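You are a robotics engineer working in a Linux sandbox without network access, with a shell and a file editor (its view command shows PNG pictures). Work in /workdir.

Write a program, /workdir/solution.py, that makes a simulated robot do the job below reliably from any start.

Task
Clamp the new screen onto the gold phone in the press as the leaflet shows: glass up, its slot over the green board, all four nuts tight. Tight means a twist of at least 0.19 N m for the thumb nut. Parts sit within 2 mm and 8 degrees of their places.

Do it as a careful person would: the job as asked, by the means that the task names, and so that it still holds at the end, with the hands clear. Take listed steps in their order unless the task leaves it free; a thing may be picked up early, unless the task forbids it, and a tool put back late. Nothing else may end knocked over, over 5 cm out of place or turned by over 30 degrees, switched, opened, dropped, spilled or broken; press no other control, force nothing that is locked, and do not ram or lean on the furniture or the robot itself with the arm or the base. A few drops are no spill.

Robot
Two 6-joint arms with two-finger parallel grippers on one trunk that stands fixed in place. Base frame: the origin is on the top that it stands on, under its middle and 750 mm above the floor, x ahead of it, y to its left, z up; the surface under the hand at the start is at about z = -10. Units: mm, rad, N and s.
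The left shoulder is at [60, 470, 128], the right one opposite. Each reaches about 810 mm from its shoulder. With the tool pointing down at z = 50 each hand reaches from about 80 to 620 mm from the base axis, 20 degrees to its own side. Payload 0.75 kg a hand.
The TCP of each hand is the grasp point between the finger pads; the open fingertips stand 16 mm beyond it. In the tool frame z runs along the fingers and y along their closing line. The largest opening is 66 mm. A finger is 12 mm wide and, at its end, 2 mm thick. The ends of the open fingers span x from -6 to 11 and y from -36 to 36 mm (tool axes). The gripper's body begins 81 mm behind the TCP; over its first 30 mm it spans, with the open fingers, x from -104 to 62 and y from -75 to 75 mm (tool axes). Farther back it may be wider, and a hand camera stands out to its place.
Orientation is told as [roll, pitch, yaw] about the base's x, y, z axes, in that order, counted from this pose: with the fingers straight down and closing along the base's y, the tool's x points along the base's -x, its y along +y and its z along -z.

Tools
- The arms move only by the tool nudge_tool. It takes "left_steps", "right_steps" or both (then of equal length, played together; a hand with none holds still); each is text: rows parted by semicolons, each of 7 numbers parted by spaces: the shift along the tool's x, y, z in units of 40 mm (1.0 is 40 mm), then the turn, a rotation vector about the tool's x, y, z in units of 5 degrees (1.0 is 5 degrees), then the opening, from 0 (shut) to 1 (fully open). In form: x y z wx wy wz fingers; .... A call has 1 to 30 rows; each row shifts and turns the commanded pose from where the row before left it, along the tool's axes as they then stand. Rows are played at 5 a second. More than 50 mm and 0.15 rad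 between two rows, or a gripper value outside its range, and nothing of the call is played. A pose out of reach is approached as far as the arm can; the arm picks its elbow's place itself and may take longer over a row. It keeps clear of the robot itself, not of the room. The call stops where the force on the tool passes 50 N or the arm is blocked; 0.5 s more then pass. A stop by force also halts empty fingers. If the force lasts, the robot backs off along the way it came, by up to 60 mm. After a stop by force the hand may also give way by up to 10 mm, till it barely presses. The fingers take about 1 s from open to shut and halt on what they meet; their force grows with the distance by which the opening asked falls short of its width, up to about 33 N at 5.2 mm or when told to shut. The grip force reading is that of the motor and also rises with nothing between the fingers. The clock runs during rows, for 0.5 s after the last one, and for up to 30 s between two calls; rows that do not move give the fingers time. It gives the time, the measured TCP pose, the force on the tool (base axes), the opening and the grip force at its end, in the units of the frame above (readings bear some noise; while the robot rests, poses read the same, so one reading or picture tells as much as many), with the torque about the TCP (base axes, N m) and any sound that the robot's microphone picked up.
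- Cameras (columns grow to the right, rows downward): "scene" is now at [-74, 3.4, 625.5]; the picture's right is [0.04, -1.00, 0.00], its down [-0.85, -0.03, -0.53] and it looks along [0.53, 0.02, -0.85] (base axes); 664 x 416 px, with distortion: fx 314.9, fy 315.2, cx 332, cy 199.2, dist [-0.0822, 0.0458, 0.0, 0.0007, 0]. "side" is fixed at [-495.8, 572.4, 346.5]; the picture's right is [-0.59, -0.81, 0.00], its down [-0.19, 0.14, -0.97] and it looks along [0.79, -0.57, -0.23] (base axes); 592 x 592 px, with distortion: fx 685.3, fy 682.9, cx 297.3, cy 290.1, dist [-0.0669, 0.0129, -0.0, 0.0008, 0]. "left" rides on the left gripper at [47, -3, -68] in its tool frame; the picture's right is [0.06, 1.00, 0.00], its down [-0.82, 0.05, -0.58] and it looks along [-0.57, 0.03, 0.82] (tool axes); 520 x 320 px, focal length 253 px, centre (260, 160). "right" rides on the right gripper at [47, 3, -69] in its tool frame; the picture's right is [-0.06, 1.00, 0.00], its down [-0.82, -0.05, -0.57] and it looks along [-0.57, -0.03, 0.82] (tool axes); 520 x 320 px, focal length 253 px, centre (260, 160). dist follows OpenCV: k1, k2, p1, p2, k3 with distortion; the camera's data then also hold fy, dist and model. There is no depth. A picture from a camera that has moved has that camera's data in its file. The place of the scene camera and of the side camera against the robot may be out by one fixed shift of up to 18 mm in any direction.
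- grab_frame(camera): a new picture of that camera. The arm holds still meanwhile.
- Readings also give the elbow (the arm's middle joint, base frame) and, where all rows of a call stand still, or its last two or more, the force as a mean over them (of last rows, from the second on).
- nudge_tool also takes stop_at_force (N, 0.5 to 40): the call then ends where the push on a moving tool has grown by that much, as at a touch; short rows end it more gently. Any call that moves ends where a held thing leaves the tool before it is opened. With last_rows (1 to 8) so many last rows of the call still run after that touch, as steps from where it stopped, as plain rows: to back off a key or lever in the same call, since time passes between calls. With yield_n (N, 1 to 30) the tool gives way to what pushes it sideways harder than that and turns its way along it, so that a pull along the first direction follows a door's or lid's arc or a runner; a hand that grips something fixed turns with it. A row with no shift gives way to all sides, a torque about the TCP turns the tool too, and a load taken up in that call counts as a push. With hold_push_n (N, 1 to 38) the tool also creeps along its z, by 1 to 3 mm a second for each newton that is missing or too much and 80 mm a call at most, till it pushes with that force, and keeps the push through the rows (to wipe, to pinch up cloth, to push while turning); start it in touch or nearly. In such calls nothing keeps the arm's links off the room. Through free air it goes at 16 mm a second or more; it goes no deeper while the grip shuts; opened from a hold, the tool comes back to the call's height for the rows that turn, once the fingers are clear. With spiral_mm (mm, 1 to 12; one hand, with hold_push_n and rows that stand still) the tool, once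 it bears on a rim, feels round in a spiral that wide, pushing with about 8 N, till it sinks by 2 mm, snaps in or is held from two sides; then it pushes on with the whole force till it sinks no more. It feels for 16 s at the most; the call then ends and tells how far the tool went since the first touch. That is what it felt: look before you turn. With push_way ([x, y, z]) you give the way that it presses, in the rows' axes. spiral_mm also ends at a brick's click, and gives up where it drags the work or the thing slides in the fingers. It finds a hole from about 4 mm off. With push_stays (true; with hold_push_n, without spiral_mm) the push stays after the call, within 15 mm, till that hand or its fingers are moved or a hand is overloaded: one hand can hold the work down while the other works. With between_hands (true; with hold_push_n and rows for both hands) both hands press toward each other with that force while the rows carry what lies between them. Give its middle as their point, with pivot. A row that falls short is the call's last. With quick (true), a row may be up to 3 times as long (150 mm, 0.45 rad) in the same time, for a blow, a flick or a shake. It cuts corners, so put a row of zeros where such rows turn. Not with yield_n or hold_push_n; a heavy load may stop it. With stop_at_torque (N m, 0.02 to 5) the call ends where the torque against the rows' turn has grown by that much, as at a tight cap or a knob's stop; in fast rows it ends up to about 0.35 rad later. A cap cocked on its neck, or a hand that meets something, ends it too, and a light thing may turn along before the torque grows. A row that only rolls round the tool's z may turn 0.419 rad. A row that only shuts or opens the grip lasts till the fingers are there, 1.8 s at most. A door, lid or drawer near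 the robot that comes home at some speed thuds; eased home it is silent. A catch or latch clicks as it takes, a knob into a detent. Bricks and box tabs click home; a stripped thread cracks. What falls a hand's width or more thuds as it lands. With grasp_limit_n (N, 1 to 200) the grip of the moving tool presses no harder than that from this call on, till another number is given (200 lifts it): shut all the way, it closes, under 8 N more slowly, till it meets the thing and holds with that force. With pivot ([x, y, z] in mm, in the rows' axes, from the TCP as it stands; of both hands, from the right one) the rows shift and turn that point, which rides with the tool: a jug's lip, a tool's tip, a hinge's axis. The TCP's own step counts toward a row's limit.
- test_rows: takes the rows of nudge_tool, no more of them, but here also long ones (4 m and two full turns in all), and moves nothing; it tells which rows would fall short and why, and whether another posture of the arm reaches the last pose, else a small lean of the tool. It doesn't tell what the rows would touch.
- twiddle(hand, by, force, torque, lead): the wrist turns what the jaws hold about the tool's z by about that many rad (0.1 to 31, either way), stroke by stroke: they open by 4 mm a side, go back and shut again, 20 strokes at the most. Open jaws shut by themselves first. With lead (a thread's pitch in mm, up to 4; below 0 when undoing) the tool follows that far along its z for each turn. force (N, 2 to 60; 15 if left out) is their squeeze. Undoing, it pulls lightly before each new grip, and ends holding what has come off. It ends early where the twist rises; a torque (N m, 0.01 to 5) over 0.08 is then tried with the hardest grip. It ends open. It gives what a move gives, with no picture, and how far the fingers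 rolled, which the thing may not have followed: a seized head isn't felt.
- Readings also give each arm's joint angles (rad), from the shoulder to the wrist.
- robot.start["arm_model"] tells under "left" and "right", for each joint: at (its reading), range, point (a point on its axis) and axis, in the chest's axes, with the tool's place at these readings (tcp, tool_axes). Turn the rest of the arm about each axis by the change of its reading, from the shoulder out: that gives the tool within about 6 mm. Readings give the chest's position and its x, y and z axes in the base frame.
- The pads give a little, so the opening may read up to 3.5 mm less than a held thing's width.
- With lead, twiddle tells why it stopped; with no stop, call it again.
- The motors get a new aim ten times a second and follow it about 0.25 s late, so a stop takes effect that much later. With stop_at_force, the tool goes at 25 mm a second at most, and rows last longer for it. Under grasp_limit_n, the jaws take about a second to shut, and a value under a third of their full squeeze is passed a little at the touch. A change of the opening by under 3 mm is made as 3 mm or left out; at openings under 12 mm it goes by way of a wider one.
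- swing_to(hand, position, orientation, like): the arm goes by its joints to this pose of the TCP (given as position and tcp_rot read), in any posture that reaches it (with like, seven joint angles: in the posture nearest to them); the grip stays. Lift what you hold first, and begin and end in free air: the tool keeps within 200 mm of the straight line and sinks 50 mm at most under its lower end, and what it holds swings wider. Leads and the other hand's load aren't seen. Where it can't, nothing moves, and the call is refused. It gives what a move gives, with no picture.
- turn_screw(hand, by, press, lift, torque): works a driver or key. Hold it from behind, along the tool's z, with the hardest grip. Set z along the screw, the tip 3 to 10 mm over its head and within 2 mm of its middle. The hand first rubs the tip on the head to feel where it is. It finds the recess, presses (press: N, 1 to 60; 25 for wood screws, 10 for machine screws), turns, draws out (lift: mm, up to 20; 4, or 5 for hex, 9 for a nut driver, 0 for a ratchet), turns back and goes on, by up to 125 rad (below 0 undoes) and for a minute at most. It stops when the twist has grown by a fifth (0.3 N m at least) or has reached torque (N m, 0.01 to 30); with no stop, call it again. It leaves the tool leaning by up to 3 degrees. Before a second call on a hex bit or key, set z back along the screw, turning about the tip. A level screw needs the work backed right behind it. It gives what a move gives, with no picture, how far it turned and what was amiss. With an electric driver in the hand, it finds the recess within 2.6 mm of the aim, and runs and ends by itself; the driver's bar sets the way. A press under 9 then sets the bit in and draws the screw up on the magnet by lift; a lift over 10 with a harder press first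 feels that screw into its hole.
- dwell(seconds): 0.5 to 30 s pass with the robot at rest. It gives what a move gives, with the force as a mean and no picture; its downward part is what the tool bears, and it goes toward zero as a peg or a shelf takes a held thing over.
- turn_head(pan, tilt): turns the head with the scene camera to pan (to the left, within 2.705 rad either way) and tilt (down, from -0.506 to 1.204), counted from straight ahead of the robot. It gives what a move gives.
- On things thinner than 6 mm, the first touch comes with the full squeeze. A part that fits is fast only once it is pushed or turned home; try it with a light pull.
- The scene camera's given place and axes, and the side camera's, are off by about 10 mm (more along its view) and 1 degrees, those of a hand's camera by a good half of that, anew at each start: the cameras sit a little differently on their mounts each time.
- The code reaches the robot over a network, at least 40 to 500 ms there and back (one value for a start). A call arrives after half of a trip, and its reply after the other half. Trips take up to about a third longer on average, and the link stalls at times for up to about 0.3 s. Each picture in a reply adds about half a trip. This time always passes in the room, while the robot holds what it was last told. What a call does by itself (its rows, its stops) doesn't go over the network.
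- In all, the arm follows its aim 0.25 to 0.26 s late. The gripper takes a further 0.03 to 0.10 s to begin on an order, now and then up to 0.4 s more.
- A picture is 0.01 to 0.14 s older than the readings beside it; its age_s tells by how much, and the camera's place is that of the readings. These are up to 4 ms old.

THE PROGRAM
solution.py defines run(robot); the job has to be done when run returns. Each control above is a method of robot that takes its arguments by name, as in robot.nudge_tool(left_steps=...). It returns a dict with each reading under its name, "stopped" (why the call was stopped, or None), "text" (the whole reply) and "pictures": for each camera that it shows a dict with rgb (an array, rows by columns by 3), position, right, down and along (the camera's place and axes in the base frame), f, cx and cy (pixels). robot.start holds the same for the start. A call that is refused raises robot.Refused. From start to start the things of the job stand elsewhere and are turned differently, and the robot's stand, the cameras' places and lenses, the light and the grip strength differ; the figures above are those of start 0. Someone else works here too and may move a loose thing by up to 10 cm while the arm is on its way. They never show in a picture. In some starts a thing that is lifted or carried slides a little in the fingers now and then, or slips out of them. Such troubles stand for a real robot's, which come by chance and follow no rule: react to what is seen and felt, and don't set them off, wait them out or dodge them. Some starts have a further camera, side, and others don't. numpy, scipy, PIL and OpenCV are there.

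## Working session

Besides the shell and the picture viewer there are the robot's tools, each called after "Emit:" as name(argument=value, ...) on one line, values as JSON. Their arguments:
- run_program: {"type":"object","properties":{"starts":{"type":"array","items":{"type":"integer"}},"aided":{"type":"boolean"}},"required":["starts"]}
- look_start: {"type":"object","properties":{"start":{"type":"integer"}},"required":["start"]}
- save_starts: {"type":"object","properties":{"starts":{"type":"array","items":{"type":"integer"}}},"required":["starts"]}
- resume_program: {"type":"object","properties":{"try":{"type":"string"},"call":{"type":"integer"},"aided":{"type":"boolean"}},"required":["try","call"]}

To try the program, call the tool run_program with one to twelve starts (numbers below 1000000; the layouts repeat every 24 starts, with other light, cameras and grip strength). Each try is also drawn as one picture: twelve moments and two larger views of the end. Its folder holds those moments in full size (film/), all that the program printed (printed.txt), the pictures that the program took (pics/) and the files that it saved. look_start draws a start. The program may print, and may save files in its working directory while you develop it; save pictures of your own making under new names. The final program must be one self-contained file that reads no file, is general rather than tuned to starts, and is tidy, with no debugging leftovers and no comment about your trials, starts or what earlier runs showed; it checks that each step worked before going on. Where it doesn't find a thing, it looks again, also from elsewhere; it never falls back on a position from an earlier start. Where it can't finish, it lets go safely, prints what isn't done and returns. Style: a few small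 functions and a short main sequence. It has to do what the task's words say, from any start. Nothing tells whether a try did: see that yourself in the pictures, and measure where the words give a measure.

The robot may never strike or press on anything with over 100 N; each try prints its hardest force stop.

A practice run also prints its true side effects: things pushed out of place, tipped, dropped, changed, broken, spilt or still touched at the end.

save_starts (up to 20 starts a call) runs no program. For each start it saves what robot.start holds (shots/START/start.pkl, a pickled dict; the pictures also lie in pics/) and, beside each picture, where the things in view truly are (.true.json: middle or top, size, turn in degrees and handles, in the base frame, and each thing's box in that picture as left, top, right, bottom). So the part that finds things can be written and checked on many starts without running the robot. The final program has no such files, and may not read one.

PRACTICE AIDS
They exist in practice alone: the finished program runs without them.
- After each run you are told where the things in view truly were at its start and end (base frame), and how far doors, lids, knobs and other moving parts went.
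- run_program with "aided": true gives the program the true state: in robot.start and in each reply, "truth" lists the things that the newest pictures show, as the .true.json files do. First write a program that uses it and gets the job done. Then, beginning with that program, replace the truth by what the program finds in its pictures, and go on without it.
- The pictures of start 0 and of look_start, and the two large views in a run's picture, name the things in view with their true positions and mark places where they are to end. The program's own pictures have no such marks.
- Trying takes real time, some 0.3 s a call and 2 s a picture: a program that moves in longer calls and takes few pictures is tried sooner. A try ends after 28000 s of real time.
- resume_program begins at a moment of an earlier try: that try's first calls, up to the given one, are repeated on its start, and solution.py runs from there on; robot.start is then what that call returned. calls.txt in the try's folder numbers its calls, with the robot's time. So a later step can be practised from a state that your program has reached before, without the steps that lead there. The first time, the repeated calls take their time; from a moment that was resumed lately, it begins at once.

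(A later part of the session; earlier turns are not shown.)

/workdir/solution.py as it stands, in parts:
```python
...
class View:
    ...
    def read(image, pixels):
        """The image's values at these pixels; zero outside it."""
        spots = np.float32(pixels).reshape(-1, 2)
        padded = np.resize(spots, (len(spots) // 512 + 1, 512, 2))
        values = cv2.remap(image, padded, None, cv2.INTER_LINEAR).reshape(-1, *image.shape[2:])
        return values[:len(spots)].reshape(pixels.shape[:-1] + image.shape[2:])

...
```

```bash
cd /workdir && cat src/g_nuts.py src/h_job.py x_dev.py dev; sed -n 340,366p src/a_core.py
```

```text
# ---------------------------------------------------------------- turning the nuts

ROLL = 2.69
AXIS = np.array([-0.7, 0, 0])
THREAD = 0.2  # a nut's way down for each rad
SNUG_HEIGHT, TIGHT_HEIGHT = DECK + 47, DECK + 44.5
TIGHT = {1: 0.5, 2: 0.44, 4: 0.37, 14: 0.26}  # the mean of so many rough readings, in N m, that shows a nut to be tight
HOLDS = np.vstack([block((-78, 78), (-46, -24, 24, 46), DECK + 10), block(0, (-50, 50), DECK + 10)])


def sweep(frame):
    """The space that a hand needs to turn a nut with this pose."""
    tiers = [(50, 0, 50), (88, 50, 85), (128, 85, 165), (80, 165, 300)]
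    return [solid(frame, (-reach, -reach, low), (reach, reach, high), reach) for reach, low, high in tiers]


def hold_down(bench, arm, seats):
    """Keeps the light press from turning, by a push on its deck well away from the next nuts, if there is room."""
    nuts, lever = bench.press.frame @ seats, 90 * bench.scale
    if (bench.holder is arm and apart(arm.hand, nuts[0]) > lever
            and gaps(apply(arm.hand, hand_cloud(0)), sweep(nuts[0])).min() > -8):
        return True
    let_up(bench)
    choices = product(apply(bench.press.frame, HOLDS * bench.scale), (0.4, 0.65, 0.85, 1),
                      ring(0, 0, 0, 1, 12), np.arange(8) * pi / 4)
    hands = [pose(place, tilt * axis) @ level((0, 0, 0), yaw) for place, tilt, axis, yaw in choices]
    far = [hand for hand in hands if apart(hand, nuts[0]) > lever]
    solids = bench.solids() + [thing.solid() for thing in bench.placed() if thing.kind in STACK]
    hand = next((hand for group, count, worst in ((far, 2, 7), (far, 1, 10), (hands, 1, np.inf))
                 for cost, hand in ranked(bench, arm, group, 0, sum(map(sweep, nuts[:count]), solids), CARRY)
                 if cost < worst and arm.allowed(above(bench, arm, hand), hand)), None)
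    if hand is None:
        return False
    arm.opening = 0
    carry(bench, arm, hand)
    arm.move(raised(hand, 25))
    bench.holder, bench.active = arm, None
    arm.push(raised(hand, -10))
    arm.bear(20, push_stays=True)
    if arm.support < 7 or abs(arm.hand[2, 3] - bench.table - DECK) > 7:
        raise Trouble("the hand does not bear on the press")
    return True


def let_up(bench):
    arm, bench.holder = bench.holder, None
    if arm:
        bench.use(arm)
        arm.bear(2)
        arm.move(raised(arm.hand, 70))


class Spanner:
    """An open hand that is lowered round the nut on a seat, with the wrist's axis along its stud."""

    def __init__(self, bench, arm, seat):
        self.arm, self.seat, self.play, self.height = arm, seat, 0, bench.table + TIGHT_HEIGHT * bench.scale
        self.nut = nut = Thing("nut", bench.scale, bench.press.frame @ seat)
        target = level(nut.frame[:3, 3], bearing(arm.outward(nut.frame)))
        blocked = [roll for roll in np.linspace(-ROLL, ROLL, 55)
                   if gaps(apply(target @ level((0, 0, 0), roll), GRIPPER), bench.own_body()).min() < 18]
        self.first = min([ROLL] + [roll for roll in blocked if roll > 0.5])
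        self.last = max([-ROLL] + [roll for roll in blocked if roll < -0.5])
        arm.opening = opening_for(nut)
        carry(bench, arm, target)
        arm.move(raised(target, 22))
        view = arm.look()
        bench.follow_press(view)
        nut.frame = bench.press.frame @ seat
        self.see_nut(view)
        aim(arm, AXIS, nut.frame[:3, 3], 1.5)
        self.settle(AXIS)

    def see_nut(self, view):
        self.nut.forget()
        if not self.nut.refit(view, 6):
            raise Trouble("a nut is not where it was")

    def settle(self, point):
        """Brings this point of the hand's frame back to the nut, if the hand has sunk, strayed or tilted."""
        arm = self.arm
        target = level((*self.nut.frame[:2, 3], self.height), bearing(arm.hand[:, 0])) @ pose(-point)
        if apart(arm.hand, target) > 3.5 or abs(arm.hand[2, 3] - self.height) > 2.5 or norm(arm.hand[:2, 2]) > 0.03:
            arm.move(target)
            arm.ease()

    def regrip(self, point, force):
        """Takes the nut at this point of the hand's frame, the wrist wound back; gives the wrist's friction."""
        arm = self.arm
        arm.grip(opening_for(self.nut) + 2)
        arm.turn(arm.roll - self.first)
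        backward = arm.torque
        arm.turn(0.1)
        friction = (arm.torque - backward) / 2
        self.see_nut(arm.look())
        self.settle(point)
        aim(arm, point, self.nut.frame[:3, 3], 0.8)
        arm.grip(0, grasp_limit_n=force)
        return friction

    def angle_to(self, height):
        return (self.seat[2, 3] / self.nut.scale - height) / THREAD

    def follow(self, angle):
        """Lowers the seat along with a nut that has been turned by this angle."""
        if self.arm.stopped or not holds(self.arm, self.nut):
            raise Trouble("the fingers lost a nut")
        self.seat[2, 3] -= angle * THREAD * self.nut.scale

    def run_down(self):
        """Spins the nut down to its washer with a light grip."""
        while self.angle_to(SNUG_HEIGHT) > 0.1:
            friction, left = self.regrip(AXIS, 8), self.angle_to(SNUG_HEIGHT)
            angle = min(self.first - self.last - 0.1, left)
            self.arm.turn(angle)
            self.follow(angle if self.arm.torque - friction < 0.15 else left)

    def tighten(self, height):
        """Turns the nut in short steps till it is tight or down at this height; tells whether it is tight."""
        arm, twists = self.arm, [0] * max(TIGHT)
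        if self.angle_to(TIGHT_HEIGHT) < -25:
            raise Trouble("a nut does not get tight")
        while self.angle_to(height) > 0.5:
            friction, step = self.regrip(PADS, 200), 0.2
            held = apply(arm.hand, PADS)
            while self.angle_to(height) > 0 and arm.roll > self.last + 0.3 and norm(apply(arm.hand, PADS) - held) < 3:
                arm.swivel(PADS, step)
                self.follow(step)
                twists.append(arm.torque - friction)
                self.play += step * (twists[-1] < 0.2)
                if any(np.mean(twists[-count:]) > enough for count, enough in TIGHT.items()):
                    return True
                step = np.clip(0.5 - 1.5 * twists[-1], 0.14, 0.43)
        return False


def turn_next_nut(bench):
    """Turns one of the highest nuts with one hand while the other holds the press.

    The nuts go down in turn, each a little ahead of the rest, since a slanting plate squeezes the
    screen out. One nut's pull can slacken another, so all are tried again till none has any play.
    """
    def arms(seat):
        return sorted(bench.arms, key=lambda arm: norm(arm.outward(bench.press.frame @ seat)))

    seats = [seat for part, seat in bench.fitted if part == "nut" and all(seat is not done for done in bench.tight)]
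    *_, second, top = sorted([seat[2, 3] / bench.scale for seat in seats] * (1 + (len(seats) == 1)))
    seat, *later = sorted(seats, key=lambda seat: (seat[2, 3] / bench.scale < top - 0.25,
                                                   arms(seat)[0] is not bench.active,
                                                   apart(bench.press.frame @ seat, bench.active.hand)))
    for arm, other in (arms(seat), arms(seat)[::-1]):
        if hold_down(bench, other, [seat] + [each for each in later if arms(each)[0] is arm]):
            break
    else:
        raise Trouble("there is no room to hold the press")
    spanner = Spanner(bench, arm, seat)
    if top > SNUG_HEIGHT + 0.3:
        spanner.run_down()
    elif spanner.tighten(second - 0.5):
        bench.tight.append(seat)
    bench.play += spanner.play
    if len(bench.tight) == COUNTS["nut"] and bench.play > 0.5:
        bench.tight, bench.play = [seat], 0
    arm.grip(opening_for(spanner.nut))
    arm.move(above(bench, arm, level(arm.hand[:3, 3], bearing((bench.press.frame - arm.hand)[:, 3]))))
    bench.follow_press(arm.look())


# ---------------------------------------------------------------- the job

def free_seats(bench, part):
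    """The poses on the press that are open to a part; the screen's slot goes over the phone's board."""
    if part == "screen":
        return np.array([raised(dict(bench.fitted)["phone"], 8 * bench.scale)])
    return np.array([variant for seat in bench.vacant(part) for variant in variants(part, seat)])


def install(bench):
    """Takes the next part to the press, by way of a free place on the table if no single grasp will do."""
    if not bench.missing("peg") and bench.missing("bar") == COUNTS["bar"]:
        bench.take_stock("peg")  # the pegs sit loosely, and any touch may have thrown one out
    part = next(filter(bench.missing, SEATS))
    seats = free_seats(bench, part)
    for _ in range(5):
        goals = bench.press.frame @ seats
        move = next_move(bench, bench.find(part), goals)
        if not pick(bench, move):
            continue
        if move.goals is goals:
            return fit_in(bench, seats)
        if not set_down(bench, move.goals):
            break
    raise Trouble("the %s cannot be brought to the press" % part)


def let_go(bench):
    """Lays down what a hand holds, and takes both hands clear of the work."""
    if bench.load and bench.load.arm.width > 3:
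        kind = "toppled peg" if bench.load.part == "peg" and bench.load.grip[2, 2] < 0.8 else bench.load.part
        any(set_down(bench, variants(spot.part, spot.upright())) for spot in free_spots(bench, kind))
    bench.load = None
    if bench.active:
        bench.active.grip(bench.active.width + 12)
        bench.active.move(above(bench, bench.active, bench.active.hand))
    let_up(bench)


def advance(bench):
    """Does the next step; after a mishap it looks over the press anew and tries again."""
    for bench.setbacks in range(8):
        try:
            if bench.setbacks:
                let_go(bench)
                bench.take_stock("peg" if bench.missing("bar") == COUNTS["bar"] else "nut")
            return install(bench) if any(map(bench.missing, SEATS)) else turn_next_nut(bench)
        except (Trouble, bench.robot.Refused) as trouble:
            print("Setback: %s." % trouble)
    raise Trouble("a step failed again and again")


def clamp(bench):
    for _ in range(90):
        advance(bench)
        if len(bench.tight) == COUNTS["nut"]:
            let_go(bench)
            return bench.take_stock("peg")
    raise Trouble("the work keeps coming undone")


def report(bench):
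    left = ["a %s is not in its place" % part for part in filter(bench.missing, SEATS)]
    left += ["the nuts are not all tight"] * (len(bench.tight) < COUNTS["nut"])
    print("Not done: %s." % "; ".join(left) if left else "The screen is clamped and all four nuts are tight.")


def run(robot):
    try:
        bench = Bench(robot)
    except (Trouble, robot.Refused) as trouble:
        return print("Nothing is done, since %s." % trouble)
    try:
        clamp(bench)
    except (Trouble, robot.Refused) as trouble:
        print("Stopping, since %s." % trouble)
    with suppress(Trouble, robot.Refused):
        let_go(bench)
        bench.use(None)
    report(bench)


import pickle, time, os, sys, traceback
np.set_printoptions(suppress=True,precision=1,linewidth=170)
CFG=dict(stop=99,resume=None,verbose=1,surveyonly=0)
#CFG
TR=open('trace.txt','w'); _print=print; CALLS=[]
def print(*a,quiet=False):
    _print(*a,file=TR,flush=True)
    if not quiet: _print(*([G['robot'].n] if str(a[0]).startswith('Setback') else []),*[str(x).replace('Setback: ','') for x in a])
LOG=[]; T0=time.time(); G={}
class Proxy:
    def __init__(s,r,start=None): s.r=r; s.n=0; s.start=start or r.start; s.Refused=r.Refused
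    def __getattr__(s,k):
        def f(**a):
            s.n+=1; o=getattr(s.r,k)(**a); G.update(clock=o['clock'],reply=o) if o.get('clock') else 0; CALLS.append((s.n,k,a,{x:y for x,y in o.items() if x not in('pictures','truth')}))
            if o.get('stopped'): print('   !! stopped',s.n,o['stopped'][10:90])
            for l in o['text'].split('\n'):
                if l.startswith('heard') or 'out of reach' in l and k!='test_rows': print('   !! note',s.n,l[-75:],quiet='heard' not in l and 'body' not in l)
            if o.get('truth'): G['truth']=o['truth']
            return o
        return f
def err(a,b): return np.r_[(a-b)[:3,3],twist(a@inv(b))[3:]*57.3]
def wrap(owner,name,after=None,before=None):
    old=owner[name] if isinstance(owner,dict) else getattr(owner,name)
    def new(*a,**k):
        if before: before(*a,**k)
        o=old(*a,**k)
        if after: after(o,*a,**k)
        return o
    owner.__setitem__(name,new) if isinstance(owner,dict) else setattr(owner,name,new)
def V(*a):
    print('     ',G['robot'].n,*a,quiet=True)
def _look(v,arm,*a):
    G['views']=G.get('views',0)+1
    v.rec=dict(n=G['robot'].n,arm=arm.name,pic=dict(G['pic'],rgb=cv2.imencode('.jpg',np.uint8(G['pic']['rgb']),[1,97])[1]),hand=arm.hand,mount=arm.mount,width=arm.width,by=sys._getframe(2).f_code.co_name,fits=[]); LOG.append(v.rec)
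wrap(Arm,'snap',lambda o,arm:G.update(pic=o)); wrap(Arm,'look',_look)
def _push(o,arm,*t,**k):
    G.setdefault('moves',[]).append(dict(n=G['robot'].n,arm=arm.name,j0=G['j0'],l0=G['l0'],goal=arm.posture(t[-1]),j=arm.joints,lead=o,err=err(arm.hand,t[-1]),by=sys._getframe(2).f_code.co_name))
    V(sys._getframe(2).f_code.co_name,'z%.1f'%(t[-1][2,3]-G['bench'].table) if 'bench' in G else '',err(arm.hand,t[-1]),'F',np.array(G['reply'][arm.name+'_wrist_force']))
wrap(Arm,'push',_push,lambda arm,*t,**k:G.update(j0=arm.joints,l0=arm.lead))
wrap(Arm,'trim',lambda o,arm,p,s:V('trim',s,'moved',(apply(arm.hand,p)-G['m0'])[:2]),lambda arm,p,s:G.update(m0=apply(arm.hand,p)))
wrap(Arm,'grip',lambda o,arm,*a,**k:V('grip',arm.width,G['reply'][arm.name+'_grasp_force']))
def _refit(o,t,view,*a):
    by=sys._getframe(2).f_code.co_name
    if sys._getframe(3).f_code.co_name not in('merit','update') and t.kind!='leaflet':
        if t.kind!='press': G['last']=t
        V('refit',t.kind,'%.2f'%o,err(t.frame,G['f0']),'z%.1f'%(t.frame[2,3]-G['bench'].table)); view.rec['fits'].append((t.kind,t.frame,o))
wrap(Thing,'refit',_refit,lambda t,*a:G.update(f0=t.frame))
def _lfit(o,l,view,*a): G.setdefault('lf',[]).append(o[1])
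def _llook(o,l):
    G['lf']=G.get('lf') or [9]
    V('load',' '.join('%.2f'%x for x in G['lf']),l.grip[:3,3],'pitch %.1f'%np.degrees(np.arctan2(l.grip[0,2],l.grip[2,2]))); o.rec['fits'].append((l.thing.part,l.frame,max(G['lf'])))
    if l.__dict__.setdefault('g0',l.grip) is not l.grip and norm((l.g0-l.grip)[:3,3])>2 or max(G['lf'])<=.6: print('   slid?',G['robot'].n,l.part,(l.grip-l.g0)[:3,3],'%.2f'%max(G['lf']),quiet=True)
    l.g0=l.grip; G['lf']=[]
wrap(Load,'fit',_lfit); wrap(Load,'look',_llook)
wrap(globals(),'next_move',lambda m,b,t,g:print('  ',G['robot'].n,m.thing.kind,m.thing.frame[:2,3].round(),'q%.2f'%m.thing.quality,m.arm.name,m.style,'cost %.1f'%m.cost,'' if m.goals is g else 'RELAY %s'%m.goals[0][:2,3],quiet=m.goals is g))
def _tr(s,*a):
    f=sys._getframe(1).f_code.co_name
    if f not in('solve','sight_press'): print('   TROUBLE',G['robot'].n,f,quiet=True)
Trouble.__init__=_tr
def dump(b):
    return dict(n=b.robot.n,start={k:v for k,v in b.robot.start.items() if k!='pictures'},arms=[{k:v for k,v in vars(a).items() if k not in('robot','reply')} for a in b.arms],active=b.active and b.arms.index(b.active),holder=b.holder and b.arms.index(b.holder),
        press=b.press.frame,seen=[(t.kind,t.frame,t.quality) for t in b.seen],rest={k:v for k,v in vars(b).items() if k not in('robot','arms','active','press','seen','load','holder','leaflet','doubted','cradle','fitted','tight')}|dict(fitted=[(k,s.copy()) for k,s in b.fitted]),leaflet=b.leaflet.frame,cradle=[c.frame for c in b.cradle])
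def restore(S,robot):
    b=Bench.__new__(Bench); b.tight=[]; b.setbacks=b.play=0; b.doubted=[]; b.load=b.holder=None; vars(b).update(S['rest']); b.fitted=list(b.fitted); b.robot=robot; b.arms=[]
    for d in S['arms']:
        a=Arm.__new__(Arm); vars(a).update(d); a.robot=robot; b.arms.append(a)
    b.active=None if S['active'] is None else b.arms[S['active']]; b.press=Thing('press',b.scale,S['press']); b.press.shape=b.assembly; b.cradle=[Thing('cradle',b.scale,F) for F in S.get('cradle',[])]; b.seen=[]; b.leaflet=Thing('leaflet',b.scale,S['leaflet'])
    if S.get('holder') is not None: b.holder=b.arms[S['holder']]
    for k,F,q in S['seen']:
        t=Thing(k,b.scale,F); t.quality=q; t.surveyed=True; b.seen.append(t)
    return b
STATES=[]
class Halt(Exception): pass
def _inst(b):
    G['bench']=b; part=next(filter(b.missing,SEATS),'nuts')
    STATES.append(dump(b))
    if len(b.fitted)>=CFG['stop']: raise Halt
    print('step',len(b.fitted),part,'call',b.robot.n,'t %.0f'%(time.time()-T0),quiet=True)
wrap(globals(),'install',None,_inst); wrap(globals(),'turn_next_nut',None,_inst)
def _conf(o,b,part,seat):
    e=inv(b.press.frame@level(seat[:3,3]))@G['last'].frame; G.setdefault('conf',[]).extend(['%s%.1f'%(part[:2],norm(e[:2,3]))]*int(norm(e[:2,3])>1.2)); V('CONFIRM',part,e[:3,3])
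wrap(globals(),'confirm',_conf)
wrap(Arm,'turn',lambda o,arm,*a,**k:V('turn','%.2f'%a[0],'roll %.2f'%arm.joints[5],'T',arm.torque,'w',arm.width,'z%.1f'%(arm.hand[2,3]-G['bench'].table),arm.hand[:2,3]))
wrap(Arm,'swivel',lambda o,arm,p,a:V('swivel','%.2f'%a,'roll %.2f'%arm.joints[5],'T',arm.torque,'w',arm.width,'z%.1f'%(arm.hand[2,3]-G['bench'].table),apply(arm.hand,p)[:2]))
wrap(Spanner,'tighten',lambda o,s,*a:(V('TIGHT',o,s.seat[:2,3],'%.1f'%-s.angle_to(SNUG_HEIGHT),'yaw %.1f'%np.degrees(bearing(G['bench'].press.frame[:,0]))),o and G.setdefault('conf',[]).append('T%.0f:%.0f'%(-s.angle_to(SNUG_HEIGHT),100*s.arm.torque-10))))
wrap(globals(),'hold_down',lambda o,b,arm,n:V('HOLD',arm.name,arm.hand[:3,3],arm.hand[:3,2],arm.support,'t %.0f'%(time.time()-T0),G.get('clock')))
wrap(Bench,'survey',lambda o,b:print('survey',b.robot.n,'s %.3f'%b.scale,b.press.frame[:3,3],b.corner[:2,3].round(),'%.1f'%np.degrees(bearing(b.corner[:,0])),' '.join('%s%.2f'%(t.kind[:3],t.quality) for t in b.loose() if t.quality<.8),len(b.loose()),quiet=True),lambda b:G.update(bench=b))
wrap(Bench,'take_stock',lambda o,b,p:len(b.fitted)!=G['nf'] and print('  STOCK',b.robot.n,G['nf'],'->',len(b.fitted)),lambda b,p:G.update(nf=len(b.fitted)))
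_run=run
def run(robot):
    G['robot']=robot=Proxy(robot)
    try:
        if CFG['resume']:
            S=[s for s in pickle.load(open(CFG['resume'][0],'rb'))['states'] if s['n']==CFG['resume'][1]][0]
            robot.n=S['n']; robot.start=S['start']; G['bench']=b=restore(S,robot)
            exec(CFG.get('fix',''))
            globals()['Bench']=lambda r:b
        _run(robot)
    except Halt: pass
    except Exception: print(traceback.format_exc()[-330:]); print(traceback.format_exc(),quiet=True)
    print('end: fitted',len(G['bench'].fitted) if 'bench' in G else None,'call',robot.n,'t %.0f cpu %.0f'%(time.time()-T0,time.process_time()),' '.join(G.get('conf',[])))
    pickle.dump(dict(log=LOG,calls=CALLS,states=STATES,moves=G.get('moves'),scale=G['bench'].scale if 'bench' in G else 1),open('log.pkl','wb'))
#!/bin/bash
# ./dev "stop=3,verbose=2" [extra.py]: solution.py with the development harness
cd /workdir; sed "s|^#CFG|CFG.update($1)|" x_dev.py > /tmp/x_dev.py; ./mk /tmp/x_dev.py $2
        pairs = np.array([rows[:, :3] + inward, rows[:, :3] - inward])
        scores, chosen = np.zeros(len(places)), np.arange(len(places))
        for stride in (5, 1):
            x, y, z = np.moveaxis(pairs[:, ::stride], -1, 0)
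            for part in np.array_split(chosen, len(chosen) // 4000 + 1):
                cos, sin = np.cos(yaws[part, None, None]), np.sin(yaws[part, None, None])
                turned = np.stack([cos * x - sin * y, sin * x + cos * y, z + 0 * cos], -1)
                spots = self.pixels(turned + places[part, None, None])
                values, seen = self.read(self.log, spots), self.read(self.free, spots).min(1) > 0.99
                contrast = np.tanh(((values[:, 0] - values[:, 1]) * rows[::stride, 6:]).sum(-1) / 0.2)
                scores[part] = (contrast * seen).sum(1) / np.maximum(seen.sum(1), 0.7 * x.shape[1])
            chosen = np.argsort(-scores)[:1500] if stride > 1 else chosen[np.argsort(-scores[chosen])]
        return [(level(places[index], yaws[index]), scores[index]) for index in chosen]


# ---------------------------------------------------------------- arms

TIPS = pose((0, 0, 16), (0, pi, 0))
FULL_OPENING = 66
WRIST = (0, 0, 216)
PADS = np.array([-2.5, 0, 0])
SPAN = 599
GRIPPER = np.vstack([block((-62, -46, -31), (-21, -7, 7, 21), (68, 97)),
                     block((-32, 0, 32), np.linspace(-75, 75, 11), (97, 130)),
                     block((55, 80, 104), (-30, 0, 30), (108, 150))]
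                    + [ring(0, 0, z, 48, 10) for z in (170, 220, 260)])
```

```bash
cd /workdir && ./dev "stop=2" && python -c "import ast;ast.parse(open('solution.py').read())"
```

```text
1776 solution.py
```

Emit:
run_program(starts=[37])

```text
start 37: the program ran to its end; ended at 290 s after 150 calls; force stops 0; side effects: none; picture: runs/048_start37/film.png
truly, at the start (base frame, mm): press base middle [297.0, -30.0, 33.0], turned -92.0 degrees; brass peg middle [211.0, 77.0, 15.0], turned -105.0 degrees; brass peg middle [422.0, 324.0, 15.0], turned -66.0 degrees; brass peg middle [455.0, -28.0, 15.0], turned -97.0 degrees; brass peg middle [410.0, 128.0, 15.0], turned -130.0 degrees; brass peg middle [196.0, -120.0, 15.0], turned -161.0 degrees; brass peg middle [498.0, 135.0, 15.0], turned -144.0 degrees; gold phone middle [347.0, -202.0, 1.0], turned 87.0 degrees; new screen middle [206.0, -288.0, 8.0], turned 0.0 degrees; blue rubber pad middle [254.0, -427.0, -1.0], turned 18.0 degrees; pressure plate middle [449.0, -346.0, 2.0], turned 22.0 degrees; red clamp bar middle [139.0, 31.0, 2.0], turned -143.0 degrees; red clamp bar middle [468.0, -168.0, 2.0], turned -158.0 degrees; yellow washer middle [432.0, 176.0, -1.0], turned -49.0 degrees; yellow washer middle [349.0, 108.0, -1.0], turned 101.0 degrees; yellow washer middle [383.0, -73.0, -1.0], turned 106.0 degrees
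truly, at the end (base frame, mm): press base middle [297.0, -30.0, 33.0], turned -92.0 degrees; brass peg middle [335.0, 20.0, 19.0], turned -107.0 degrees; brass peg middle [422.0, 324.0, 15.0], turned -66.0 degrees; brass peg middle [455.0, -28.0, 15.0], turned -97.0 degrees; brass peg middle [299.0, 40.0, 19.0], turned -145.0 degrees; brass peg middle [196.0, -120.0, 15.0], turned -161.0 degrees; brass peg middle [498.0, 135.0, 15.0], turned -144.0 degrees; gold phone middle [347.0, -202.0, 1.0], turned 87.0 degrees; new screen middle [206.0, -288.0, 8.0], turned 0.0 degrees; blue rubber pad middle [254.0, -427.0, -1.0], turned 18.0 degrees; pressure plate middle [449.0, -346.0, 2.0], turned 22.0 degrees; red clamp bar middle [139.0, 31.0, 2.0], turned -143.0 degrees; red clamp bar middle [468.0, -168.0, 2.0], turned -158.0 degrees; yellow washer middle [432.0, 176.0, -1.0], turned -49.0 degrees; yellow washer middle [349.0, 108.0, -1.0], turned 101.0 degrees; yellow washer middle [383.0, -73.0, -1.0], turned 106.0 degrees
end: fitted 2 call 150 t 234 cpu 53
```

```bash
cd /workdir && cp -r src src_ctx10 && ./dev "stop=99"
```

```text
1776 solution.py
```

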